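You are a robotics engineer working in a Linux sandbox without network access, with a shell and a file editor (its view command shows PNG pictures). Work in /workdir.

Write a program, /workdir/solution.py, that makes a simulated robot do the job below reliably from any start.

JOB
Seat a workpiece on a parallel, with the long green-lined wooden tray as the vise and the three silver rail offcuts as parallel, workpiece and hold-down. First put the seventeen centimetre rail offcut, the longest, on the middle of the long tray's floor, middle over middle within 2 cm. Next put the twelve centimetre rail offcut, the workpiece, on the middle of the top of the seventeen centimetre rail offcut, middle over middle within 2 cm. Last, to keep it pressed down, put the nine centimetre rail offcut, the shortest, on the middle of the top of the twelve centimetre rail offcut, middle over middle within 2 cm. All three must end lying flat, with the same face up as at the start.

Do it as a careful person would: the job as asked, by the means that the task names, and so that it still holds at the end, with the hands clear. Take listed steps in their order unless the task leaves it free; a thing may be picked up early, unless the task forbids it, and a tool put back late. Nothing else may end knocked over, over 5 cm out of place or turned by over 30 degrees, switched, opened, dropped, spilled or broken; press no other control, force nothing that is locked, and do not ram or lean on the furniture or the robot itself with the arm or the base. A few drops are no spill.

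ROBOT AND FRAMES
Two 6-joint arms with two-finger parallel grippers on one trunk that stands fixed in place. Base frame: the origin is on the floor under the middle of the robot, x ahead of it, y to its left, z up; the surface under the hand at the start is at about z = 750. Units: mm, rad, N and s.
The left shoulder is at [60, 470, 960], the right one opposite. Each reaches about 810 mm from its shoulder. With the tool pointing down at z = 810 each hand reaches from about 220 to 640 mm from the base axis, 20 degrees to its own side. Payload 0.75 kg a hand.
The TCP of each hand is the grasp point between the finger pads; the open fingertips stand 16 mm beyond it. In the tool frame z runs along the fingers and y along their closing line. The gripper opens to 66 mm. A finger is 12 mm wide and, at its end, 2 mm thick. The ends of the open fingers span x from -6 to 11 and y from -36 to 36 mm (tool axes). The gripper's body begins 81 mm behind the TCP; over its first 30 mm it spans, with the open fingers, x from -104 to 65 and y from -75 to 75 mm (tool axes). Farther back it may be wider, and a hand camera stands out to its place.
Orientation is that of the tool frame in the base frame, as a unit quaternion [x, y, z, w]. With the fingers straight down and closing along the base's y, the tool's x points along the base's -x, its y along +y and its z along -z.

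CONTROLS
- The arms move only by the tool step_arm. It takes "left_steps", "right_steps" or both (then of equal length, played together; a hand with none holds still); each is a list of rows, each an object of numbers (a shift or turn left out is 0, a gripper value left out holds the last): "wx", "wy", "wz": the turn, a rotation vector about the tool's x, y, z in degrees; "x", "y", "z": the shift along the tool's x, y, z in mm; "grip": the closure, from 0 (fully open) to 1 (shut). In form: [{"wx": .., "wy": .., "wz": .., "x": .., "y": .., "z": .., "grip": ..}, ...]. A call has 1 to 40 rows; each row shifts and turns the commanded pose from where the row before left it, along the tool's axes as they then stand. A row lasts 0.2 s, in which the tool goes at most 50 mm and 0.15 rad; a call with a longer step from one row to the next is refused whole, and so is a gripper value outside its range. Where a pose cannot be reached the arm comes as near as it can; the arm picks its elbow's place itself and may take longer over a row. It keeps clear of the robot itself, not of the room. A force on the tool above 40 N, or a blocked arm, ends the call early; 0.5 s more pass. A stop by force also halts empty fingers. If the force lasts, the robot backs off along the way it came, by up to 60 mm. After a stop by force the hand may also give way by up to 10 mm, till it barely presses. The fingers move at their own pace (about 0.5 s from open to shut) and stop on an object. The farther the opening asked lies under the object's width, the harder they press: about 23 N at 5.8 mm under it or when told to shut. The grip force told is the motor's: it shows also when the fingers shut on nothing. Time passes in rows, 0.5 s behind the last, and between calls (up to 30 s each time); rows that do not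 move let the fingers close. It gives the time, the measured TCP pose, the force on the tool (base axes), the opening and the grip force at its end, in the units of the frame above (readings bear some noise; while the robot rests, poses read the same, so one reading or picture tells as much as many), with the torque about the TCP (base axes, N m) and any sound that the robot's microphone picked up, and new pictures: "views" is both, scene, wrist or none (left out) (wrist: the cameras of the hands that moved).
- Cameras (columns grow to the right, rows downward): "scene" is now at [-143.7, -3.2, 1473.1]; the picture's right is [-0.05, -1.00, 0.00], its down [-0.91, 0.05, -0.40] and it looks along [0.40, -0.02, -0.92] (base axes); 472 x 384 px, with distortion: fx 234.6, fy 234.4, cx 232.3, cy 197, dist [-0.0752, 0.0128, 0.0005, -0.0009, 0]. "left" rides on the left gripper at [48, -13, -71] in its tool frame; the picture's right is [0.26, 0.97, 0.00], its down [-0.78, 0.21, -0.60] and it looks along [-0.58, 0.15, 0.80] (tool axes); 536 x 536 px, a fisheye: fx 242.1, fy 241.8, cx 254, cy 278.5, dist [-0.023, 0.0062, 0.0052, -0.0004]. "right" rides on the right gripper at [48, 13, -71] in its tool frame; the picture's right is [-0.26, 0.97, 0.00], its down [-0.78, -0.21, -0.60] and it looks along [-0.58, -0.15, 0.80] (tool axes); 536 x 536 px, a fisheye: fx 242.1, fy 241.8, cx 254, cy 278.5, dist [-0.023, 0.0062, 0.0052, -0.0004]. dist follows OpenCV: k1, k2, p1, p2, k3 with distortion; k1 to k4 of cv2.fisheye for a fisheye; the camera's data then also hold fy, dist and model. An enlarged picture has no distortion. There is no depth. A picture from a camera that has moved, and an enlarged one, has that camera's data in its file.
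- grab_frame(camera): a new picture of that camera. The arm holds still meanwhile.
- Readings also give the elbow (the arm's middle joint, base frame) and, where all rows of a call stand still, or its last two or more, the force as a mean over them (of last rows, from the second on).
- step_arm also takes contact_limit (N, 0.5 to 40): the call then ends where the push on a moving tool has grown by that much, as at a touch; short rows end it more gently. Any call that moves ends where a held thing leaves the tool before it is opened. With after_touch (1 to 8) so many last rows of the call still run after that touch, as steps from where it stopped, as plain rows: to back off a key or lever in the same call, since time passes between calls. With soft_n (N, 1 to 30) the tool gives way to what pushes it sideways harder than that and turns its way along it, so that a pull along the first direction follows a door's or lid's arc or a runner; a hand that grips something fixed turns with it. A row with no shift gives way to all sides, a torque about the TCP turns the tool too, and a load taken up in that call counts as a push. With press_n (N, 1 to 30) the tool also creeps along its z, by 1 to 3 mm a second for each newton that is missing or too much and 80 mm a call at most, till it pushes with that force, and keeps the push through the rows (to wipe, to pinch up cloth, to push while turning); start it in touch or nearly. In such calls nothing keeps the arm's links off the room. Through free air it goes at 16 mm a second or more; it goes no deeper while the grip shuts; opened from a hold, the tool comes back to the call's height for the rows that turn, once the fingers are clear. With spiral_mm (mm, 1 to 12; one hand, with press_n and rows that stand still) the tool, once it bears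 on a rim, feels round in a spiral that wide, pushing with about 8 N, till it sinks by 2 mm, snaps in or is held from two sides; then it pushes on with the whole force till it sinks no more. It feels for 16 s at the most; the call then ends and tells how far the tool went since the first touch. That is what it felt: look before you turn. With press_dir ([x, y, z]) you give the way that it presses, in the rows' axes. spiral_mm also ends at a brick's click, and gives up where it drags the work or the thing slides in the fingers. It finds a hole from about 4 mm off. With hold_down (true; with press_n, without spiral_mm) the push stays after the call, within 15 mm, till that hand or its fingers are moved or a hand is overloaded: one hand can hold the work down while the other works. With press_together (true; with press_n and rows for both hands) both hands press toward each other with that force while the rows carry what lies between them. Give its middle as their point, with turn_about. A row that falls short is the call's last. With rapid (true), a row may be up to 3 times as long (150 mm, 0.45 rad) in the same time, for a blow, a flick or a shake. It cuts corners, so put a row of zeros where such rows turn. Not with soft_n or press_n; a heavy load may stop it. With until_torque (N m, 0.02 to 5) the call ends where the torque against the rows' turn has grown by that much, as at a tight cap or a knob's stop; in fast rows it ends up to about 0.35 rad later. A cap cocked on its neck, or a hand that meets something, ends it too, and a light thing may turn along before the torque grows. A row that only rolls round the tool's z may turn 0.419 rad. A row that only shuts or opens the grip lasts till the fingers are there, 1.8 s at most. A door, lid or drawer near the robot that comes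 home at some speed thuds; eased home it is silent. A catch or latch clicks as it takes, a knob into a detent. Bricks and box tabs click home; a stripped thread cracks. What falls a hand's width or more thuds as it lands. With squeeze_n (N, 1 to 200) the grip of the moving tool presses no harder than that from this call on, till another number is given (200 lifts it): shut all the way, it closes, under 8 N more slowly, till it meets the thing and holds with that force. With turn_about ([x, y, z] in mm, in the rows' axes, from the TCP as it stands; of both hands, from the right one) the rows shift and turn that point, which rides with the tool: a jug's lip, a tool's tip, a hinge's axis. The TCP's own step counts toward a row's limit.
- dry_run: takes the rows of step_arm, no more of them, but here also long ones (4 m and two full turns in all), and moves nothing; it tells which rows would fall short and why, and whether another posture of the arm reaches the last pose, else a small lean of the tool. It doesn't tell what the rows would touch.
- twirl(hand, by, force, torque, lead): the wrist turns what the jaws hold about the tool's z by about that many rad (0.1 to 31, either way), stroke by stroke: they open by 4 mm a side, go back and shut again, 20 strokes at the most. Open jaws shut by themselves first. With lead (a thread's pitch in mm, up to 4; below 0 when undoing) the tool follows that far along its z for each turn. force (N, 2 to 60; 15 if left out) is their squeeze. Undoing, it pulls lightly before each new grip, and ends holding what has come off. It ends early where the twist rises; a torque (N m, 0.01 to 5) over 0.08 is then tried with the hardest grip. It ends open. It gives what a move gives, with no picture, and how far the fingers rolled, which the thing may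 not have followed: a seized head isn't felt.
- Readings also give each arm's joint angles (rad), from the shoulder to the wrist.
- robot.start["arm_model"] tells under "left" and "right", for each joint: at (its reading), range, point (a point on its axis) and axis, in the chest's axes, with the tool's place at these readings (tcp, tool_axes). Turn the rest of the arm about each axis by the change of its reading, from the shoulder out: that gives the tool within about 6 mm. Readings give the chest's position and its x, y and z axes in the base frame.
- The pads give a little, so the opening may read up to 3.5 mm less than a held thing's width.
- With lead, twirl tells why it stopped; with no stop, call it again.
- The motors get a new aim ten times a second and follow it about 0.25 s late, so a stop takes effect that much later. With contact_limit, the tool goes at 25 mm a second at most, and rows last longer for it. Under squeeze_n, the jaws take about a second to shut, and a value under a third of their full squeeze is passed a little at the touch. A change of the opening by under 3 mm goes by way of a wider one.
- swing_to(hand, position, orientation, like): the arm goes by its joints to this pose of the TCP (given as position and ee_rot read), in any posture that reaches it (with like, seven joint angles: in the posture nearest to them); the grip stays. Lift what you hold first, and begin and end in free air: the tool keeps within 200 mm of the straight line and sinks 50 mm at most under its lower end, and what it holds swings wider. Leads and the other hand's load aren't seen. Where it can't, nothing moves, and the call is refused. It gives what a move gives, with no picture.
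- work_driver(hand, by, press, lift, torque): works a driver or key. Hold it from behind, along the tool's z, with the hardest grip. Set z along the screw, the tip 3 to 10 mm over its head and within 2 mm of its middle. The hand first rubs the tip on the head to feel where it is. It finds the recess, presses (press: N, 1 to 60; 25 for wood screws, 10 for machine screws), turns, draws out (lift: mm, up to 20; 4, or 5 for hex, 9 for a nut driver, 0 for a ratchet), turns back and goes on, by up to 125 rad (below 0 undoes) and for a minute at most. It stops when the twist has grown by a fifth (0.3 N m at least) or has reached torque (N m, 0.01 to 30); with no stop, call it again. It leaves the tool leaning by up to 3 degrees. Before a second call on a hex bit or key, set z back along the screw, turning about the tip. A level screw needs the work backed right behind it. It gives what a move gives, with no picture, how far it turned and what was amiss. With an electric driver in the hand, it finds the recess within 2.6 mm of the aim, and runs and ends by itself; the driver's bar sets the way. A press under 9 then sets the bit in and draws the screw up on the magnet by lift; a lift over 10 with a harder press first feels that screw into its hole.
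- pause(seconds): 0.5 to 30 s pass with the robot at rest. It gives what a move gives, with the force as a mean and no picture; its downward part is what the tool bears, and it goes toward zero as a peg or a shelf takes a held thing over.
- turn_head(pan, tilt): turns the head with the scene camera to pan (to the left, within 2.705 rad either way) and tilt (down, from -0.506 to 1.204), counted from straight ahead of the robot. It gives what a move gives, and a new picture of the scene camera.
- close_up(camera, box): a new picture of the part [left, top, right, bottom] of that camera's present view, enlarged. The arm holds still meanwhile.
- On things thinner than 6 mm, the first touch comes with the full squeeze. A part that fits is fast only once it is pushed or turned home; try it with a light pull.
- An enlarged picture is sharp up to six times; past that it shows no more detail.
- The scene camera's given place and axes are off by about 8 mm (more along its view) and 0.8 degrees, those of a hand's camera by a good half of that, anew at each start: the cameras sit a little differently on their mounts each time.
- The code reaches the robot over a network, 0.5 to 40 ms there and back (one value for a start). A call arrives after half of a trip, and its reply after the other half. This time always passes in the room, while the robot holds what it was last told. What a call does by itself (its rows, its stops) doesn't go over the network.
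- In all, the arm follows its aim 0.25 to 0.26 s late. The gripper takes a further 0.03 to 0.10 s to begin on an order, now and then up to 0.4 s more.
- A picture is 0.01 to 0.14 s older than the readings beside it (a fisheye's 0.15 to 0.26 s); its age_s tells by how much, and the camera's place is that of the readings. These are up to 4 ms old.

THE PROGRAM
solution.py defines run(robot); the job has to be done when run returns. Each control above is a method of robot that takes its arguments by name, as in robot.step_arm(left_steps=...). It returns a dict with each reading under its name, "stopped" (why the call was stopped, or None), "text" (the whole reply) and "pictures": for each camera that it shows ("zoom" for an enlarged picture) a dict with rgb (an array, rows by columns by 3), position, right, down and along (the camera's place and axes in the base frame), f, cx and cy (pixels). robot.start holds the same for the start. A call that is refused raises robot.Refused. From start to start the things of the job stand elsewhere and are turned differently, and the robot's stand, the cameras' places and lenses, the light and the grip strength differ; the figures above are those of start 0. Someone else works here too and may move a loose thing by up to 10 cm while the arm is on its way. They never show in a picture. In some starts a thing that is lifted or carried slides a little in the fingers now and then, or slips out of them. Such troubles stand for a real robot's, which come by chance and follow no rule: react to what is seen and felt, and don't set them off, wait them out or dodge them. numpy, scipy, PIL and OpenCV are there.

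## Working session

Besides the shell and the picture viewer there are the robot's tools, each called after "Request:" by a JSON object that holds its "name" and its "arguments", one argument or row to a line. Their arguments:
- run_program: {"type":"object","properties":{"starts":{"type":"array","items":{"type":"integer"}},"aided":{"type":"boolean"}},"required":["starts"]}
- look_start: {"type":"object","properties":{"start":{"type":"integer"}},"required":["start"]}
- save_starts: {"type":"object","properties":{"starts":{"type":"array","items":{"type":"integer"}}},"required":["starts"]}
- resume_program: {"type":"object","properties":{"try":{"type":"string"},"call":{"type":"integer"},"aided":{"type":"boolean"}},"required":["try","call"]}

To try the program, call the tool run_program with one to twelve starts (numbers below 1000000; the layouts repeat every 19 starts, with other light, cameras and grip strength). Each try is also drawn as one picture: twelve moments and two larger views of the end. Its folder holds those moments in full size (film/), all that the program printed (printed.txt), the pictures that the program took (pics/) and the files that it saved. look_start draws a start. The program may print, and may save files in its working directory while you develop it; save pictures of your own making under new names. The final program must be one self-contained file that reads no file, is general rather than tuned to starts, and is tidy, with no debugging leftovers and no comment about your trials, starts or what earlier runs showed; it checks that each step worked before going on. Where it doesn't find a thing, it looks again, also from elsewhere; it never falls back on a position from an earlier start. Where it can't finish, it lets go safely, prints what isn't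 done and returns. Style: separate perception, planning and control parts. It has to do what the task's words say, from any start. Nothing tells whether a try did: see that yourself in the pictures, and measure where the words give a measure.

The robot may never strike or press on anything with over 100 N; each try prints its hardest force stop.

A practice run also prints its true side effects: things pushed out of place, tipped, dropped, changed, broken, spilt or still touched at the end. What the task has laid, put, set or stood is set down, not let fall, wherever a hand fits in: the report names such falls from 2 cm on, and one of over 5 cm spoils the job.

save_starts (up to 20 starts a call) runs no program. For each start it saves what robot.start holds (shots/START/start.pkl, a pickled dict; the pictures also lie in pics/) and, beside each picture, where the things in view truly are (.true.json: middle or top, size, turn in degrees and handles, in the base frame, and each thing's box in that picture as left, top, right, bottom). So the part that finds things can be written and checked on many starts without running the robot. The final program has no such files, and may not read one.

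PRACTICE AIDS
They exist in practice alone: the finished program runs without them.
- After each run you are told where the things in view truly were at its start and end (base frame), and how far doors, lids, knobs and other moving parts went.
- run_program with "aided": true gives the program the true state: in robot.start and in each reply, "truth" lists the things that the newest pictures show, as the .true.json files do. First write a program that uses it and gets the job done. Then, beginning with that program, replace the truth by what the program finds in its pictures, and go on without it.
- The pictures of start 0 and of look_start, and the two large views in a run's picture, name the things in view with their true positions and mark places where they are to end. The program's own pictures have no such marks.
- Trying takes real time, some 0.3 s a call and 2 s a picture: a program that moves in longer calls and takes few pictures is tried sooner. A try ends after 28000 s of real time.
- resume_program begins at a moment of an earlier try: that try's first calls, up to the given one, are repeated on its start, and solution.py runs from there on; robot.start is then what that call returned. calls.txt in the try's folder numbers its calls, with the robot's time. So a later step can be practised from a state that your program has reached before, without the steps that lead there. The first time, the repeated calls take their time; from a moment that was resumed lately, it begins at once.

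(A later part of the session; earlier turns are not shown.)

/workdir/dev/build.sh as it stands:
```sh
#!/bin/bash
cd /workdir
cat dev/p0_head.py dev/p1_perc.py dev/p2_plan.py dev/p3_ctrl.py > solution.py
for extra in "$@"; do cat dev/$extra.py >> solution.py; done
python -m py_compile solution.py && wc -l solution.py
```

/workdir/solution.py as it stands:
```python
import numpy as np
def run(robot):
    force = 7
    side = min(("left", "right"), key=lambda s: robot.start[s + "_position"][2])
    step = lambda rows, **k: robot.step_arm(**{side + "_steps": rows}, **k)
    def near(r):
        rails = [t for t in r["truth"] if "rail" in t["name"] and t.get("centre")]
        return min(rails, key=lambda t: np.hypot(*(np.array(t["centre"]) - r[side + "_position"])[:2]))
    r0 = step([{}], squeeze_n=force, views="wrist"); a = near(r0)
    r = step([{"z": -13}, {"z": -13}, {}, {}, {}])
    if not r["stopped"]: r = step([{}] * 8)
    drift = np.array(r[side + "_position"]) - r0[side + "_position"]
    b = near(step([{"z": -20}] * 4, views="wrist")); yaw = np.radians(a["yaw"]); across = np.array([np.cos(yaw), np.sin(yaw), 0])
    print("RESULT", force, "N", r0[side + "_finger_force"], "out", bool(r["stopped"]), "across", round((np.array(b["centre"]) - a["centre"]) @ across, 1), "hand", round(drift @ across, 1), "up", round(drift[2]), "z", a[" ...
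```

```bash
cd /workdir; sed -n 1,380p dev/p3_ctrl.py
```

```text
# ------------------------------------------------------------------------------ control

APPROACH_WIDTH = 40.0               # the opening with which the fingers go down beside a rail
RELEASE_WIDTH = 54.0
FIRM = 30.0                         # N; the squeeze that squares a rail, and feels it land
LIGHT = 7.0                         # N; ample to carry a rail, and hardly flicks one that slips
SAFE_Z = 885.0                      # the empty hand travels at or above this height
STILL = [{}] * 3                    # rows in which the arm comes to rest
STEADY, SLOW = (20.0, 0.09), (8.0, 0.04)    # mm and rad in a row
PARK = (300.0, 400.0, 1030.0)       # for the left hand; out of the head camera's way
HEAD_TILES = ((410, 0), (410, -320), (410, 320))
LOOKOUTS = ((270, 0), (340, -270), (340, 270), (460, 0), (490, -270), (490, 270))
VIEWPOINTS = ((0, 0, 180), (-70, 0, 210), (0, 0, 240), (0, 55, 210), (0, -55, 210), (70, 0, 210))
SLOPES = np.array([0, -15, 15, -30, 30, -45, 45]) * DEG     # at which a fallen rail is sought
MOST_ROUNDS = 20


class Friction:
    """How far each joint's aim must lead it: an offset, and a drag in the way it moves."""
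    SCATTER = np.array([2, 4, 8, 3, 5, 4]) / 1000       # of the lead, from move to move
    LEAST_MOVE = np.array([2, 3, 2, 2, 2, 2]) / 1000

    def __init__(self, chain):
        self.chain = chain
        self.values = np.array([(0, 3), (-29, 21), (-6, 8), (0, 3), (0, 3), (0, 3)]) / 1000
        doubt = np.array([(3, 3), (10, 8), (8, 5), (5, 3), (5, 3), (5, 3)]) / 1000
        self.doubt = np.array([np.diag(row ** 2) for row in doubt])

    def _terms(self, joints, way):
        """What offset and drag are multiplied by; the shoulder bears more at a long reach."""
        load = np.hypot(*(self.chain.pose(joints)[:2, 3] - self.chain.shoulder[:2])) / 500
        terms = np.column_stack([np.ones(len(way)), way])
        terms[SHOULDER] *= load, 0.4 + 0.6 * load
        return terms

    def lead(self, joints, way):
        return (self._terms(joints, way) * self.values).sum(axis=1)

    def aims(self, joints, aim, path):
        """The aims that lead the joints along the path, and the way that each moved last."""
        reached, aim, way, aims = joints.copy(), aim.copy(), np.zeros(len(joints)), []
        for waypoint in path:
            moving = np.abs(waypoint - reached) > self.LEAST_MOVE
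            way[moving] = np.sign(waypoint - reached)[moving]
            reached[moving] = waypoint[moving]
            aim[moving] = (waypoint + self.lead(waypoint, way))[moving]
            aims.append(aim.copy())
        return aims, way

    def learn(self, before, joints, aim, way):
        """A Kalman step with the lead that is left after a free move."""
        travel = np.abs(joints - before)[[SHOULDER, ELBOW]].max()
        drift = np.diag((np.array([0.008, 0.002]) * (travel + 0.12)) ** 2)
        for joint in np.flatnonzero(way):
            doubt, terms = self.doubt[joint] + drift, self._terms(joints, way)[joint]
            gain = doubt @ terms / (terms @ doubt @ terms + self.SCATTER[joint] ** 2)
            self.values[joint] += gain * (aim[joint] - joints[joint] - terms @ self.values[joint])
            self.values[joint, 1] = max(self.values[joint, 1], 0)
            self.doubt[joint] = doubt - np.outer(gain, terms @ doubt)


class Arm:
    """One soft arm. Its poses are those of the fingers, corrected by what its camera saw."""

    def __init__(self, robot, side):
        self.robot, self.side = robot, side
        start = robot.start
        turn = Rotation.from_matrix(np.array(start["chest axes"]).T).as_rotvec()
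        self.chain = Chain(start["arm_model"][side], make_pose(start["chest position"], turn))
        self.friction = Friction(self.chain)
        self.mount = np.eye(4)      # how the camera sits off its given place, in the hand's frame
        self.forget()
        self.parked = False
        self.held = None            # the pose of a gripped rail, in the hand's frame
        self.way = []               # that rail's poses, from the place where it lay on
        self.returns = 0            # how often it was to go back there
        self.falls = 0              # how often a rail has left the fingers
        self._note(start)
        self.aim, self.aim_known = self.joints, False

    def forget(self):
        """Drops the hand's corrections, and has the camera's mount measured again."""
        self.tilt, self.rise, self.mount_known = np.eye(4), 0.0, False

    def _note(self, reply):
        turn = Rotation.from_quat(reply[f"{self.side}_ee_rot"]).as_rotvec()
        self.reading = make_pose(reply[f"{self.side}_position"], turn)
        self.width = reply[f"{self.side}_width"]
        told = np.array(reply[f"{self.side}_joint angles"])[self.chain.live]
        solved = self.chain.solve(self.reading, told)
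        self.joints = told if solved is None else solved

    @property
    def hand(self):
        pose = self.tilt @ self.reading
        pose[:3, 3] = self.reading[:3, 3] + (0, 0, self.rise)
        return pose

    @property
    def rail(self):
        return self.hand @ self.held

    def posture(self, hand, seed=None, room=0.03):
        """The joint angles that put the hand there, or None."""
        reading = self.tilt.T @ hand
        reading[:3, 3] = hand[:3, 3] - (0, 0, self.rise)
        joints = self.chain.solve(reading, self.chain.rest if seed is None else seed)
        return joints if self.chain.allows(joints, room) else None

    def _reach(self, hand, seed=None):
        joints = self.posture(hand, seed)
        if joints is None:
            raise Trouble(f"the {self.side} arm does not reach {np.round(hand[:3, 3])}")
        return joints

    def _straight(self, hands, pace):
        postures = [self.joints]
        for start, goal in zip([self.hand, *hands], hands):
            for waypoint in straight_path(start, goal, *pace):
                postures.append(self._reach(waypoint, postures[-1]))
        return postures[1:]

    def _swing(self, hand, step, turn_step):
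        goal, way = self._reach(hand), np.linalg.norm(hand[:3, 3] - self.hand[:3, 3])
        count = 1 + int(max(way / step, np.abs(goal - self.joints).max() / turn_step))
        return list(np.linspace(self.joints, goal, count + 1)[1:])

    def _rows(self, aims, step, turn_step):
        poses = [self.chain.pose(self.aim)]
        for aim in aims:
            poses += straight_path(poses[-1], self.chain.pose(aim), step, turn_step)
        rows = []
        for before, after in zip(poses, poses[1:]):
            change = inverse(before) @ after
            values = [*change[:3, 3], *np.degrees(turn_between(np.eye(4), change))]
            rows.append(dict(zip(("x", "y", "z", "wx", "wy", "wz"), map(float, values))))
        return rows

    def _heed(self, reply):
        """Takes in the reply to a move. A stop leaves the aim known only roughly."""
        self._note(reply)
        if reply["stopped"]:
            self.aim, self.aim_known = self._idle_aim(), False
            raise Trouble(f"the {self.side} arm was stopped ({reply['stopped']})")

    def _play(self, rows, views="none", **options):
        for first in range(0, len(rows), 40):
            steps = {f"{self.side}_steps": rows[first:first + 40]}
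            reply = self.robot.step_arm(views=views, **steps, **options)
            self._heed(reply)
        return reply

    def _follow(self, path, free=True):
        """Leads the joints along a path. After a free move the friction is known better."""
        before, height = self.joints, self.reading[2, 3]
        aims, way = self.friction.aims(before, self.aim, path)
        rows, self.aim, self.parked = self._rows(aims, 48, 0.145), aims[-1], False
        self._play(rows + STILL)
        if not free:
            return
        wanted = self.chain.pose(path[-1])[:3, 3]
        if np.linalg.norm(wanted - self.reading[:3, 3]) > 35:
            self._aim_anew()
            raise Trouble(f"the {self.side} arm does not follow")
        if self.aim_known:
            self.friction.learn(before, self.joints, self.aim, way)
        if wanted[2] < min(height, self.reading[2, 3], SAFE_Z - 50) - 10:
            raise Trouble(f"something holds the {self.side} hand up")

    def _idle_aim(self):
        """The aim that just bears the arm where it is."""
        return self.joints + self.friction.lead(self.joints, np.zeros(len(self.joints)))

    def _aim_anew(self):
        """An absolute move to where the arm is. Only this makes the aim exactly known."""
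        aim, like = self._idle_aim(), np.zeros(7)
        pose, like[self.chain.live] = self.chain.pose(aim), aim
        turn = Rotation.from_matrix(pose[:3, :3]).as_quat()
        self._heed(self.robot.swing_to(hand=self.side, position=pose[:3, 3].tolist(),
                                       orientation=turn.tolist(), like=like.tolist()))
        self.aim, self.aim_known = aim, True

    def relax(self, lead=None):
        """Takes the aim back to the idle one, or to this lead, so that nothing is pressed."""
        aim = self._idle_aim() if lead is None else self.joints + lead
        rows, self.aim = self._rows([aim], 48, 0.145), aim
        self._play(rows + STILL)

    def miss(self, hand):
        """How far the hand is from this pose; across the fingers counts most."""
        return np.linalg.norm(carry(inverse(hand), self.hand[:3, 3]) * (0.5, 1, 0.67))

    def move(self, hand, pace, tolerance, via=()):
        """Moves the hand straight to this pose and corrects what the soft joints leave."""
        for hands in ([*via, hand], [hand], [hand]):
            self._follow(self._straight(hands, pace))
            if self.miss(hand) < tolerance:
                return
        if self.miss(hand) > tolerance + 6:
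            raise Trouble(f"the {self.side} hand does not get to {np.round(hand[:3, 3])}")

    def bring(self, rail, pace, tolerance, via=()):
        """Moves the gripped rail to this pose."""
        hand = inverse(self.held)
        self.move(rail @ hand, pace, tolerance, [pose @ hand for pose in via])

    def shift(self, hand, pace):
        """Moves the hand straight to about this pose, which may begin or end in touch."""
        self._follow(self._straight([hand], pace), free=False)

    def withdraw(self, z, pace=STEADY):
        """Backs the hand off along its fingers to this height, or as far as the arm reaches."""
        for height in np.arange(z - self.hand[2, 3], 10, -10):
            goal = self.hand @ make_pose((0, 0, height / self.hand[2, 2]))
            if self.posture(goal, self.joints) is not None:
                self.shift(goal, pace)
                return

    def travel(self, hand):
        """Takes the empty hand up and over to a high pose, by its joints."""
        self.withdraw(SAFE_Z)
        self._follow(self._swing(hand, 35, 0.1))

    def park(self):
        """Takes the hand out of the way."""
        if self.parked:
            return
        self.travel(make_pose(np.array(PARK) * (1, np.sign(self.chain.shoulder[1]), 1)) @ DOWN)
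        self._aim_anew()
        self.jaws(APPROACH_WIDTH)
        self.parked = True

    def keeps_clear(self, route):
        """Whether the robot lets the hand take this route, and go a little nearer and lower."""
        path = self._swing(route[0], 400, 1.0)
        for hand in route[1:]:
            path.append(self.posture(make_pose((-3, 0, -4)) @ hand, path[-1]))
            if path[-1] is None:
                return False
        reply = self.robot.dry_run(**{f"{self.side}_steps": self._rows(path, 1000, 2)})
        return "fall short" not in reply["text"]

    def jaws(self, width):
        if abs(width - self.width) > 2:
            self._play([{"grip": 1 - width / JAW_MAX}, {}], squeeze_n=FIRM)

    def squeeze(self, force):
        self._play([{}], squeeze_n=force)

    def lower(self, rail, depth=14):
        """Lowers the gripped rail through this pose. Tells whether something came to bear it.

        A joint that sticks feels like a touch; so an early touch must stand a harder push.
        """
        self.squeeze(FIRM)
        free_lead = self.aim - self.joints
        for height in np.arange(4, -depth - 1, -2.0):
            goal, before = raised(rail @ inverse(self.held), height), self.hand[2, 3]
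            self.shift(goal, (4, 0.02))
            sunk, left = before - self.hand[2, 3], self.hand[2, 3] - goal[2, 3]
            if sunk > 1:
                free_lead = self.aim - self.joints
            elif left > 2.5 + 2 * np.clip(height + left, 0, 4):
                self.relax(free_lead)
                return True
        return False

    def set_down(self, rail, width):
        if not self.lower(rail):
            raise Trouble("nothing bears the rail where it should rest")
        self.release(width)

    def release(self, width):
        self.jaws(width)
        self.held = None
        self.withdraw(self.hand[2, 3] + 30, SLOW)
        self.withdraw(self.hand[2, 3] + 40)

    def take_back(self):
        """Carries the gripped rail back its way, to just over the pose that it gives."""
        rest, *way = self.way
        back = way[np.argmin([distance(self.rail, pose) for pose in way])::-1]
        self.shift(raised(self.hand, max(back[0][2, 3] - self.rail[2, 3], 0)), SLOW)
        if not self.aim_known:
            self._aim_anew()
        self.bring(back[-1], STEADY, 3, back[:-1])
        self.bring(rest @ make_pose((0, 0, 2 * HOVER_GAP)), SLOW, 2)
        return rest

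    def let_go(self):
        """Frees the hand, and tells where its rail is.

        One still gripped goes back to where it lay or, if that keeps failing, straight down.
        """
        self._play(STILL)
        if self.width > SIDE - 6:
            self.returns += 1
            rest = self.take_back() if self.returns <= 3 else raised(self.rail, -4)
            self.lower(rest, rest[2, 3] - TABLE_Z + 4)
            rest = self.rail
            self.release(APPROACH_WIDTH)
        else:
            rest, self.held = at_height(self.rail, TABLE_Z + HALF), None
            self.falls += 1
        return levelled(rest)

    def look(self):
        """A view from the hand's camera. The fingers, masked in it, show how it is mounted."""
        view = View(self._play([{}], views="wrist")["pictures"][self.side])
        if not self.mount_known and self.held is None:
            fingers = see_fingers(view, self.reading, self.width)
            if fingers is not None:
                self.mount, self.mount_known = inverse(fingers) @ self.reading, True
        view.pose = self.hand @ self.mount @ inverse(self.reading) @ view.pose
        hide_fingers(view, self.hand, self.width)
        return view

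    def true_up(self, view, tray):
        """Corrects the hand and its view so that the tray, as seen, stands level at its height."""
        to_hand = inverse(self.hand)
        self.tilt = make_pose(turn=turn_between(tray, levelled(tray))) @ self.tilt
        self.rise += FLOOR_Z - (self.hand @ to_hand @ tray)[2, 3]
        view.pose = self.hand @ to_hand @ view.pose
        return levelled(self.hand @ to_hand @ tray)


class Job:
    """What is known of the bench, and the steps that build the stack."""

    def __init__(self, robot):
        self.robot = robot
        self.arms = [Arm(robot, "left"), Arm(robot, "right")]
        self.tray = None
        self.tray_seen_by = None    # each arm sees it a few mm elsewhere
        self.level = 0              # how many rails are seated
        self.seats = [make_pose((0, 0, HALF))]      # by level, in the tray's frame
        self.stack_in_doubt = False
        self.loose = {}             # the other rails' poses, by length
        self.vacant = []            # where the head saw a rail and a hand found none
        self.attempts = [0] * len(LENGTHS)          # by level
        self.setbacks = 0           # since a rail was last set down
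        self.balked = None          # the arm that found no way to move the rail that is due

    @property
    def done(self):
        return self.level == len(LENGTHS)

    @property
    def length(self):
        """The length of the rail that is due."""
        return LENGTHS[self.level]

    @property
    def falls(self):
        return sum(arm.falls for arm in self.arms)

    @property
    def detours(self):
        """How many ways to pass over in the due step: what fails twice is done another way."""
        return self.attempts[self.level] // 2

    @property
    def stuck(self):
        """Whether the due step keeps failing, so that its rail should first be laid elsewhere."""
        return self.setbacks % 5 == 4

    def park(self):
        for arm in self.arms:
            arm.park()

    def nearest(self, point):
        """The arms, the one whose shoulder is nearer to this point first."""
        return sorted(self.arms, key=lambda arm: np.linalg.norm(arm.chain.shoulder[:2] - point))

    # -- finding things

    def hand_view(self, arm, point, height=180):
        for other in self.arms:
```

```bash
cd /workdir; sed -n 381,730p dev/p3_ctrl.py
```

```text
            if other is not arm:
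                other.park()
        hand = vantage(arm, point, height)
        if hand is None:
            raise Trouble(f"the {arm.side} hand cannot look at {np.round(point)}")
        arm.travel(hand)
        return arm.look()

    def views_around(self, arm, place):
        """Views of a place from above and then from its sides, as far as the arm reaches."""
        for x, y, height in np.roll(VIEWPOINTS, -self.detours, axis=0):
            point = carry(place, (x, y, 0))[:2]
            if vantage(arm, point, height) is not None:
                yield self.hand_view(arm, point, height)

    def head_views(self):
        """Enlarged views around each of HEAD_TILES."""
        self.park()
        whole = View(self.robot.turn_head(pan=0.0, tilt=0.95)["pictures"]["scene"])
        for x, y in HEAD_TILES:
            corners = whole.project(grid((x - 240, x + 240), (y - 240, y + 240), [TABLE_Z]))
            corners = np.clip(corners, 0, whole.light.shape[::-1])
            box = [int(value) for value in (*corners.min(axis=0), *corners.max(axis=0))]
            yield View(self.robot.close_up(camera="scene", box=box)["pictures"]["zoom"])

    def survey(self):
        """Finds the tray and the loose rails with the head, and what is missing with the hands."""
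        self.loose = {}
        for point, view in zip(HEAD_TILES, self.head_views()):
            self.scan(view, point, 260)
        for point in LOOKOUTS:
            if self.tray is None or self.length not in self.loose:
                self.scan(self.hand_view(self.nearest(point)[0], point, 240), point, 200)
        if self.tray is None:
            raise Trouble("the tray is nowhere to be seen")
        if self.length not in self.loose:
            self.stack_in_doubt, self.vacant = True, []
            raise Trouble(f"the {self.length} mm rail is nowhere to be seen")

    def free_spots(self):
        """The places next to the tray where the head sees room for the rail that is due."""
        views = list(self.head_views())
        trays = (find_tray(view, self.tray[:2, 3], 200, (10, 0.3 * DEG)) for view in views)
        tray = next((aligned(tray, self.tray) for tray in trays if tray is not None), None)
        if tray is None:
            self.tray = None
            raise Trouble("the tray is not where it was")
        return [self.tray @ spot for spot in spots_around_tray() if any(
            is_bare(view, raised(tray @ spot, -HALF), self.length / 2 + 12, SPOT_GAP - 12)
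            for view in views)]

    def rails_in(self, view, middle, reach, lengths):
        """The loose rails around middle. A hand's view is also searched on the stack and aslant."""
        tops, slopes = [TABLE_Z + SIDE + 2], SLOPES[:1]
        if view.fisheye:
            tops += [FLOOR_Z + SIDE * (n + 2) for n in range(self.level)]
            slopes = SLOPES if self.falls else slopes
        found = find_rails(view, middle, reach, tops, lengths, slopes)
        return {length: resting(pose) for length, pose in found.items()}

    def due_in(self, view, place, reach):
        """The pose of the rail that is due, if the view shows it around this place."""
        return self.rails_in(view, place[:2, 3], reach, [self.length]).get(self.length)

    def scan(self, view, middle, reach):
        if self.tray is None:
            tray = find_tray(view, middle, reach, (10, (4 if view.fisheye else 0.3) * DEG))
            if tray is not None:
                self.tray, self.tray_seen_by = at_height(tray, FLOOR_Z), None
        missing = [length for length in LENGTHS[self.level:] if length not in self.loose]
        for length, pose in self.rails_in(view, middle, reach, missing).items():
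            if view.fisheye or all(distance(pose, place) > 30 for place in self.vacant):
                self.loose[length] = at_height(pose, TABLE_Z + HALF)

    def tray_in(self, view, needs_end=True):
        """The tray's pose in a hand's view, or None."""
        slack = 8, 3 * DEG
        tray = fit_tray(view, self.tray, slack, (10, 6, 3, 2), needs_end)
        if tray is None:
            tray = find_tray(view, self.tray[:2, 3], 240, slack)
        return match_tray(view, self.tray, slack) if tray is None else tray

    def note_tray(self, arm, view, tray):
        """Takes the tray's pose from a hand's view, and corrects the hand by it."""
        if tray is None:
            self.tray = None
            raise Trouble("the tray is not where it was")
        self.tray, self.tray_seen_by = aligned(arm.true_up(view, tray), self.tray), arm

    def see_tray(self, arm, view):
        self.note_tray(arm, view, self.tray_in(view))

    def see_held(self, arm):
        """Measures how the rail sits in the fingers. Gives the view, with the rail masked."""
        view = arm.look()
        rail = track_rail(view, arm.rail, self.length, GRIPPED)
        if rail is None:
            raise Trouble("the rail does not sit in the fingers as it should")
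        arm.held = inverse(arm.hand) @ rail
        hide_rail(view, rail, self.length)
        return view

    def see_loose(self, arm):
        """Takes a close look at the rail that is due, from one side or another."""
        place = self.loose.pop(self.length)
        for view in self.views_around(arm, place):
            rail = self.due_in(view, place, 170)
            if rail is not None:
                self.loose[self.length] = rail
                return
        self.vacant.append(place)
        self.stack_in_doubt |= distance(place, self.tray) < TRAY_HALF[0]
        raise Trouble("the rail is not where it was")

    def follow_rail(self, plan, play):
        """Looks again at the rail under the hand."""
        view = plan.arm.look()
        rail = self.due_in(view, plan.start, 120)
        if rail is None:
            rail = track_rail(view, plan.start, self.length, play)
        if rail is None:
            raise Trouble("the rail is not seen under the hand")
        if distance(rail, plan.start) > 25:
            self.loose[self.length] = rail
            raise Trouble("the rail lies elsewhere now")
        plan.start = aligned(resting(rail), plan.start)

    def check_seat(self, view, level):
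        """Whether the view shows the rail of this level seated; it then tops the stack."""
        seat = self.tray @ self.seats[level]
        rail = find_stacked(view, seat, LENGTHS[level])
        if rail is None or not is_seated(rail, seat):
            return False
        above = at_height(inverse(self.tray) @ rail, self.seats[level][2, 3] + SIDE)
        self.seats[level + 1:level + 2] = [above]
        self.level, self.stack_in_doubt = level + 1, False
        return True

    def review_stack(self):
        """Looks how much of the stack stands. The doubt stays while the rail due lies on it."""
        arm = self.nearest(self.tray[:2, 3])[0]
        levels = [level for level, length in enumerate(LENGTHS[:len(self.seats)])
                  if distance(self.loose.get(length, self.tray), self.tray) < 40]
        for view in islice(self.views_around(arm, self.tray), 4):
            self.see_tray(arm, view)
            if any(self.check_seat(view, level) for level in reversed(levels)):
                return
            rail = self.due_in(view, self.tray, 170)
            if rail is not None and (self.level == 0 or rail[2, 3] > FLOOR_Z + HALF + 7):
                self.loose[self.length], self.stack_in_doubt = rail, self.level > 0
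                return
        self.level, self.stack_in_doubt = 0, False

    # -- the steps

    def advance(self):
        """One round of work: sorts out what a setback left unclear, and moves the rail due."""
        if any(arm.held is not None for arm in self.arms):
            self.leave()
        if self.tray is None:
            self.survey()
        if self.stack_in_doubt:
            self.review_stack()
        if self.done:
            return
        if self.length not in self.loose:
            self.survey()
        covered = self.stack_in_doubt
        plan = self.choose_plan(aside=covered or self.stuck)
        spot = inverse(self.tray) @ plan.goal
        plan = self.approach(plan)
        self.grip(plan)
        self.stack_in_doubt = True
        self.lift(plan)
        if plan.to_seat:
            self.put_on_stack(plan)
        else:
            self.put_aside(plan, spot)
            self.stack_in_doubt = covered
        self.setbacks = 0

    def choose_plan(self, aside):
        """Plans the way of the rail that is due: to its seat, or to a spot beside the tray."""
        def ends():
            start = self.loose[self.length]
            low = max(TABLE_Z + HALF - start[2, 3], 0)
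            return raised(start, low), self.tray @ self.seats[self.level]

        def direct(room):
            return transfers([arm], start, seat, seat, room)

        def relayed(room):
            return relays(arm, self.arms, start, self.free_spots(), seat, room)

        start, seat = ends()
        arms = [arm for arm in self.nearest(start[:2, 3])
                if arm is not self.balked and vantage(arm, start[:2, 3], 180) is not None]
        arms = arms or self.nearest(start[:2, 3])
        arm = next((plan.arm for plan in transfers(arms, start, seat, seat)), arms[0])
        if self.tray_seen_by is not arm:
            self.see_tray(arm, self.hand_view(arm, self.tray[:2, 3]))
        self.see_loose(arm)
        start, seat = ends()
        passed = self.detours
        self.attempts[self.level] += 1
        kinds = (relayed, direct) if aside else (direct, relayed)
        for room, ways in product((ROOM, LEAST_ROOM), kinds):
            plan = first_workable(ways(room), passed)
            if plan is not None:
                self.balked = None
                return plan
        self.balked = arm
        raise Trouble(f"the {arm.side} arm has no way to move the rail")

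    def steer(self, plan, back, tolerance):
        """Brings the hand, by its camera, in line with its grip on the rail and so far back."""
        for _ in range(4):
            plan.arm.move(plan.hand(plan.taken, back), STEADY, 0.75 * tolerance)
            self.follow_rail(plan, LYING)
            if plan.arm.miss(plan.hand(plan.taken, back)) < tolerance:
                return

    def approach(self, plan):
        """Takes the hand over the rail that is due. Gives the plan, suited to what it sees."""
        del self.loose[self.length]
        plan.arm.travel(plan.hand(plan.taken, APPROACH))
        plan.arm.jaws(APPROACH_WIDTH)
        self.steer(plan, 55, 8.0)
        return first_workable([plan]) or plan

    def grip(self, plan):
        """Steers the fingers around the middle of the rail that is due, and shuts them.

        Next to the tray's rim a fingertip may land on it; the rail is then gripped higher up.
        """
        arm = plan.arm
        self.steer(plan, 28, 2.0 - abs(plan.lean))
        arm.move(plan.hand(plan.taken, 10), SLOW, 2.0)
        arm.shift(plan.hand(plan.taken), SLOW)
        arm.relax()
        self.follow_rail(plan, GRIPPED)
        if min(arm.miss(plan.hand(plan.taken, back)) for back in (0, 5)) > 4.5:
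            raise Trouble("the fingers are not around the rail's middle")
        arm.jaws(0)
        if not SIDE - 4 < arm.width < SIDE * (1 + abs(plan.lean)) + 4:
            width = arm.width
            arm.release(APPROACH_WIDTH)
            raise Trouble(f"the fingers shut to {width:.0f} mm, which is not the rail")

    def lift(self, plan):
        """Lifts the gripped rail a little, and checks that it sits well in the fingers."""
        arm = plan.arm
        arm.held = inverse(plan.hand(np.eye(4)))
        arm.held[[0, 2], 3] = carry(inverse(arm.hand), plan.start[:3, 3])[[0, 2]]
        arm.way, arm.returns, depth = [plan.taken, *plan.way()], 0, arm.held[2, 3]
        arm.withdraw(arm.hand[2, 3] + 16, SLOW)
        arm.squeeze(LIGHT)
        arm.bring(arm.way[1], STEADY, 5)
        if arm.width > SIDE + 2:
            raise Trouble("the rail is not square to the fingers")
        self.see_held(arm)
        if arm.held[2, 3] > depth + 10:
            raise Trouble("the rail has slid to the fingertips")

    def carry_over(self, plan, place):
        """Carries the rail over this place in the tray's frame, wherever the tray now stands."""
        arm = plan.arm
        arm.bring(arm.way[-1], STEADY, 6, arm.way[2:-1])
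        view = self.see_held(arm)
        if self.tray_in(view, plan.to_seat) is None:
            arm.bring(arm.way[-1] @ make_pose((-25, 0, 10)), STEADY, 6)
            view = self.see_held(arm)
        self.note_tray(arm, view, self.tray_in(view, plan.to_seat))
        goal = aligned(self.tray @ place, plan.goal)
        arm.bring(at_height(goal, plan.aloft(plan.goal)[2, 3]), STEADY, 4)

    def put_on_stack(self, plan):
        arm, seat = plan.arm, self.seats[self.level]

        def goal():
            return aligned(self.tray @ seat, plan.goal)

        self.carry_over(plan, seat)
        for _ in range(5):
            arm.bring(raised(goal(), HOVER_GAP), SLOW, 1.5)
            view = self.see_held(arm)
            tray = fit_tray(view, self.tray, (3, 0.7 * DEG), (10, 6, 3, 2), needs_end=False)
            self.note_tray(arm, view, tray)
            if misalignment(arm.rail, goal()) < 2:
                break
        if misalignment(arm.rail, goal()) > 4:
            raise Trouble("the rail does not come to rest over its seat")
        if self.level and is_missing(view, raised(goal(), -SIDE), LENGTHS[self.level - 1]):
            raise Trouble("the rail below has left its seat")
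        arm.set_down(goal(), RELEASE_WIDTH)
        view = arm.look()
        self.see_tray(arm, view)
        if not self.check_seat(view, self.level):
            raise Trouble(f"the {self.length} mm rail is not on its seat")

    def put_aside(self, plan, spot):
        self.carry_over(plan, spot)
        arm, goal = plan.arm, aligned(self.tray @ spot, plan.goal)
        arm.bring(raised(goal, HOVER_GAP), SLOW, 2)
        arm.set_down(goal, APPROACH_WIDTH)
        self.loose[self.length] = goal

    def leave(self):
        """Frees the hands and takes them clear. Any further work begins with a fresh look."""
        for arm in self.arms:
            if arm.held is not None:
                self.loose[self.length] = arm.let_go()
        self.tray_seen_by = None
        for arm in self.arms:
            arm.park()
            arm.forget()


def run(robot):
    job = Job(robot)

    def attempt(step):
        try:
            step()
        except Exception as trouble:        # whatever it is, the hands must still be freed
            print(f"Setback: {trouble}.")
            return False
        return True

    for _ in range(MOST_ROUNDS):
        if not job.done and not attempt(job.advance):
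            job.setbacks += 1
            attempt(job.leave)
    if not any(attempt(job.leave) for _ in range(3)):
        print("Not done: the hands could not be taken clear.")
    for length in LENGTHS[job.level:]:
        print(f"Not done: the {length} mm rail is not seated.")
    if job.done:
        print("The three rails are stacked in the middle of the tray.")
    if job.falls:
        print("Not confirmed: that a rail which fell has the same face up; its faces look alike.")
```

```bash
cd /workdir; dev/build.sh; awk 'length>100' solution.py; python dev/unused.py; cp solution.py dev/final_v15.py; grep -n -i -E "truth|open\(|pickle|imwrite|start [0-9]|trial|debug" solution.py; md5sum solution.py
```

```text
1545 solution.py
unused def run
9f3e71133cdc925371966c4e505b02f2  solution.py
```

Request:
{"name": "run_program", "arguments": {
  "starts": [112,113,114,115,116,117,118,119,120,121,122,123],
  "aided": false
}}

```text
start 112: the program ran to its end; ended at 365 s after 210 calls; force stops 0; side effects: none; picture: runs/056_start112/film.png
truly, at the start (base frame, mm): seventeen centimetre rail offcut middle [288.0, -83.0, 763.0], turned 0.0 degrees; capture tray top [380.0, 0.0, 755.0], turned 0.0 degrees; twelve centimetre rail offcut middle [403.0, -174.0, 763.0], turned -90.0 degrees; nine centimetre rail offcut middle [423.0, 239.0, 763.0], turned -90.0 degrees; capture tray middle [380.0, 0.0, 758.0], turned 0.0 degrees; sponge middle [550.0, 265.0, 766.0]; score card middle [560.0, -40.0, 750.0], turned -86.0 degrees; eraser middle [515.0, -135.0, 756.0], turned -15.0 degrees; clock minutes button middle [521.0, -209.0, 771.0], slid to -0.0 (shut 0.0, open 3.0); rubber stamp middle [670.0, 90.0, 789.0], turned -80.0 degrees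; clock start button middle [521.0, -248.0, 771.0], slid to -0.0 (shut 0.0, open 3.0); weighing tray middle [430.0, 420.0, 758.0], turned -90.0 degrees; clock rocker middle [569.0, -270.0, 813.0], turned to -6.0 degrees (shut -6.0, open 6.0); pencil middle [635.0, -40.0, 754.0], turned -96.0 degrees; clock reset button middle [521.0, -287.0, 771.0], slid to -0.0 (shut 0.0, open 3.0); chess clock middle [563.0, -270.0, 779.0], turned -90.0 degrees
truly, at the end (base frame, mm): seventeen centimetre rail offcut middle [380.0, -2.0, 768.0], turned 0.0 degrees; capture tray top [380.0, -2.0, 755.0], turned 0.0 degrees; twelve centimetre rail offcut middle [382.0, 0.0, 793.0], turned 1.0 degrees; nine centimetre rail offcut middle [383.0, -2.0, 818.0], turned -179.0 degrees; weighing tray middle [430.0, 420.0, 758.0], turned -90.0 degrees; clock reset button middle [521.0, -287.0, 771.0], slid to -0.0 (shut 0.0, open 3.0); clock rocker middle [569.0, -270.0, 813.0], turned to -6.0 degrees (shut -6.0, open 6.0); kitchen scale tare button middle [564.0, 365.0, 769.0], slid to -0.0 (shut 0.0, open 2.0); clock start button middle [521.0, -248.0, 771.0], slid to -0.0 (shut 0.0, open 3.0); sponge middle [550.0, 265.0, 766.0]; clock minutes button middle [521.0, -209.0, 771.0], slid to -0.0 (shut 0.0, open 3.0); chess clock middle [563.0, -270.0, 779.0], turned -90.0 degrees; black king middle [608.0, -563.0, 834.0], turned -96.0 degrees; battery lid middle [610.0, -270.0, 778.0], turned to -0.0 degrees (shut 0.0, open 88.0); black pawn middle [663.0, -512.0, 813.0], turned -90.0 degrees; eraser middle [515.0, -135.0, 756.0], turned -15.0 degrees
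truly, parts that move: clock minutes button slides from 0 (shut) to 3 (open) mm: -0 at the start, -0 to -0 on the way, -0 at the end; clock start button slides from 0 (shut) to 3 (open) mm: -0 at the start, -0 to -0 on the way, -0 at the end; clock rocker turns from -6 (shut) to 6 (open) degrees: -6 at the start, -6 to -6 on the way, -6 at the end; clock reset button slides from 0 (shut) to 3 (open) mm: -0 at the start, -0 to -0 on the way, -0 at the end; clock power switch slides from 0 (shut) to 14 (open) mm: 14 at the start, 14 to 14 on the way, 14 at the end; battery lid turns from 0 (shut) to 88 (open) degrees: -0 at the start, -0 to -0 on the way, -0 at the end; battery lid catch slides from 0 (shut) to 9 (open) mm: 0 at the start, 0 to 0 on the way, 0 at the end; kitchen scale tare button slides from 0 (shut) to 2 (open) mm: -0 at the start, -0 to -0 on the way, -0 at the end
Setback: the rail is not seen under the hand.
Setback: the right arm was stopped (stopped in row 18 (right hand): the held thing left the tool; the commanded pose is now the measured one).
Setback: the left arm was stopped (stopped in row 5 (left hand): the held thing left the tool; the commanded pose is now the measured one).
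The three rails are stacked in the middle of the tray.
Not confirmed: that a rail which fell has the same face up; its faces look alike.

start 113: the program ran to its end; ended at 273 s after 171 calls; force stops 0; side effects: none; picture: runs/056_start113/film.png
truly, at the start (base frame, mm): seventeen centimetre rail offcut middle [405.0, -33.0, 763.0], turned 0.0 degrees; capture tray top [530.0, 50.0, 755.0], turned 0.0 degrees; twelve centimetre rail offcut middle [531.0, -223.0, 763.0], turned -90.0 degrees; nine centimetre rail offcut middle [405.0, 319.0, 763.0], turned -90.0 degrees; capture tray middle [530.0, 50.0, 758.0], turned 0.0 degrees; clock minutes button middle [671.0, -159.0, 771.0], slid to -0.0 (shut 0.0, open 3.0); eraser middle [665.0, -85.0, 756.0], turned -15.0 degrees; clock start button middle [671.0, -198.0, 771.0], slid to -0.0 (shut 0.0, open 3.0); clock reset button middle [671.0, -237.0, 771.0], slid to -0.0 (shut 0.0, open 3.0); clock rocker middle [719.0, -220.0, 813.0], turned to -6.0 degrees (shut -6.0, open 6.0); chess clock middle [713.0, -220.0, 779.0], turned -90.0 degrees; score card middle [710.0, 10.0, 750.0], turned -86.0 degrees; weighing tray middle [580.0, 470.0, 758.0], turned -90.0 degrees
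truly, at the end (base frame, mm): seventeen centimetre rail offcut middle [532.0, 52.0, 768.0], turned 0.0 degrees; capture tray top [530.0, 50.0, 755.0], turned 0.0 degrees; twelve centimetre rail offcut middle [532.0, 54.0, 793.0], turned 0.0 degrees; nine centimetre rail offcut middle [533.0, 57.0, 818.0], turned 0.0 degrees; weighing tray middle [580.0, 470.0, 758.0], turned -90.0 degrees
truly, parts that move: clock minutes button slides from 0 (shut) to 3 (open) mm: -0 at the start, -0 to -0 on the way, -0 at the end; clock start button slides from 0 (shut) to 3 (open) mm: -0 at the start, -0 to -0 on the way, -0 at the end; clock reset button slides from 0 (shut) to 3 (open) mm: -0 at the start, -0 to -0 on the way, -0 at the end; clock rocker turns from -6 (shut) to 6 (open) degrees: -6 at the start, -6 to -6 on the way, -6 at the end; ink pad lid turns from 0 (shut) to 130 (open) degrees: -0 at the start, -0 to -0 on the way, -0 at the end; clock power switch slides from 0 (shut) to 14 (open) mm: 14 at the start, 14 to 14 on the way, 14 at the end; battery lid turns from 0 (shut) to 88 (open) degrees: -0 at the start, -0 to -0 on the way, -0 at the end
The three rails are stacked in the middle of the tray.

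start 114: the program ran to its end; ended at 227 s after 143 calls; force stops 0; side effects: none; picture: runs/056_start114/film.png
truly, at the start (base frame, mm): seventeen centimetre rail offcut middle [246.0, 83.0, 763.0], turned 0.0 degrees; capture tray top [373.0, -53.0, 755.0], turned 3.0 degrees; twelve centimetre rail offcut middle [285.0, -267.0, 763.0], turned -90.0 degrees; nine centimetre rail offcut middle [333.0, 343.0, 763.0], turned -90.0 degrees; capture tray middle [373.0, -53.0, 758.0], turned 3.0 degrees; clock minutes button middle [521.0, -209.0, 771.0], slid to -0.0 (shut 0.0, open 3.0); eraser middle [515.0, -135.0, 756.0], turned -15.0 degrees; clock start button middle [521.0, -248.0, 771.0], slid to -0.0 (shut 0.0, open 3.0); clock rocker middle [569.0, -270.0, 813.0], turned to -6.0 degrees (shut -6.0, open 6.0); clock reset button middle [521.0, -287.0, 771.0], slid to -0.0 (shut 0.0, open 3.0); chess clock middle [563.0, -270.0, 779.0], turned -90.0 degrees; score card middle [560.0, -40.0, 750.0], turned -86.0 degrees; clock power switch middle [521.0, -335.0, 772.0], slid to 14.0 (shut 0.0, open 14.0); battery lid middle [610.0, -270.0, 778.0], turned to -0.0 degrees (shut 0.0, open 88.0); sponge middle [550.0, 265.0, 766.0]; pencil middle [635.0, -40.0, 754.0], turned -96.0 degrees
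truly, at the end (base frame, mm): seventeen centimetre rail offcut middle [374.0, -52.0, 768.0], turned 3.0 degrees; capture tray top [373.0, -53.0, 755.0], turned 3.0 degrees; twelve centimetre rail offcut middle [373.0, -52.0, 793.0], turned 4.0 degrees; nine centimetre rail offcut middle [373.0, -53.0, 818.0], turned 3.0 degrees; weighing tray middle [430.0, 420.0, 758.0], turned -90.0 degrees; clock reset button middle [521.0, -287.0, 771.0], slid to -0.0 (shut 0.0, open 3.0); clock rocker middle [569.0, -270.0, 813.0], turned to -6.0 degrees (shut -6.0, open 6.0); kitchen scale tare button middle [564.0, 365.0, 769.0], slid to -0.0 (shut 0.0, open 2.0); clock start button middle [521.0, -248.0, 771.0], slid to -0.0 (shut 0.0, open 3.0); sponge middle [550.0, 265.0, 766.0]; chess clock middle [563.0, -270.0, 779.0], turned -90.0 degrees; black king middle [608.0, -563.0, 834.0], turned -96.0 degrees; battery lid middle [610.0, -270.0, 778.0], turned to -0.0 degrees (shut 0.0, open 88.0); eraser middle [515.0, -135.0, 756.0], turned -15.0 degrees; kitchen scale middle [650.0, 420.0, 759.0], turned -90.0 degrees; black pawn middle [663.0, -512.0, 813.0], turned -90.0 degrees
truly, parts that move: clock minutes button slides from 0 (shut) to 3 (open) mm: -0 at the start, -0 to -0 on the way, -0 at the end; clock start button slides from 0 (shut) to 3 (open) mm: -0 at the start, -0 to -0 on the way, -0 at the end; clock rocker turns from -6 (shut) to 6 (open) degrees: -6 at the start, -6 to -6 on the way, -6 at the end; clock reset button slides from 0 (shut) to 3 (open) mm: -0 at the start, -0 to -0 on the way, -0 at the end; clock power switch slides from 0 (shut) to 14 (open) mm: 14 at the start, 14 to 14 on the way, 14 at the end; battery lid turns from 0 (shut)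 to 88 (open) degrees: -0 at the start, -0 to -0 on the way, -0 at the end; kitchen scale tare button slides from 0 (shut) to 2 (open) mm: -0 at the start, -0 to -0 on the way, -0 at the end; battery lid catch slides from 0 (shut) to 9 (open) mm: 0 at the start, 0 to 0 on the way, 0 at the end
Setback: the rail is not seen under the hand.
The three rails are stacked in the middle of the tray.

start 115: the program ran to its end; ended at 200 s after 130 calls; force stops 0; side effects: none; picture: runs/056_start115/film.png
truly, at the start (base frame, mm): seventeen centimetre rail offcut middle [243.0, -123.0, 763.0], turned 0.0 degrees; capture tray top [333.0, -27.0, 755.0], turned -180.0 degrees; twelve centimetre rail offcut middle [384.0, -399.0, 763.0], turned -90.0 degrees; nine centimetre rail offcut middle [405.0, 224.0, 763.0], turned -90.0 degrees; capture tray middle [333.0, -27.0, 758.0], turned -180.0 degrees; clock rocker middle [569.0, -320.0, 813.0], turned to -6.0 degrees (shut -6.0, open 6.0); clock reset button middle [521.0, -337.0, 771.0], slid to -0.0 (shut 0.0, open 3.0); clock start button middle [521.0, -298.0, 771.0], slid to -0.0 (shut 0.0, open 3.0); chess clock middle [563.0, -320.0, 779.0], turned -90.0 degrees; battery lid middle [610.0, -320.0, 778.0], turned to -0.0 degrees (shut 0.0, open 88.0); battery lid catch middle [616.0, -358.0, 781.0], slid to 0.0 (shut 0.0, open 9.0); eraser middle [515.0, -185.0, 756.0], turned -15.0 degrees; score card middle [560.0, -90.0, 750.0], turned -86.0 degrees; sponge middle [550.0, 215.0, 766.0]; rubber stamp middle [670.0, 40.0, 789.0], turned -80.0 degrees; pencil middle [635.0, -90.0, 754.0], turned -96.0 degrees
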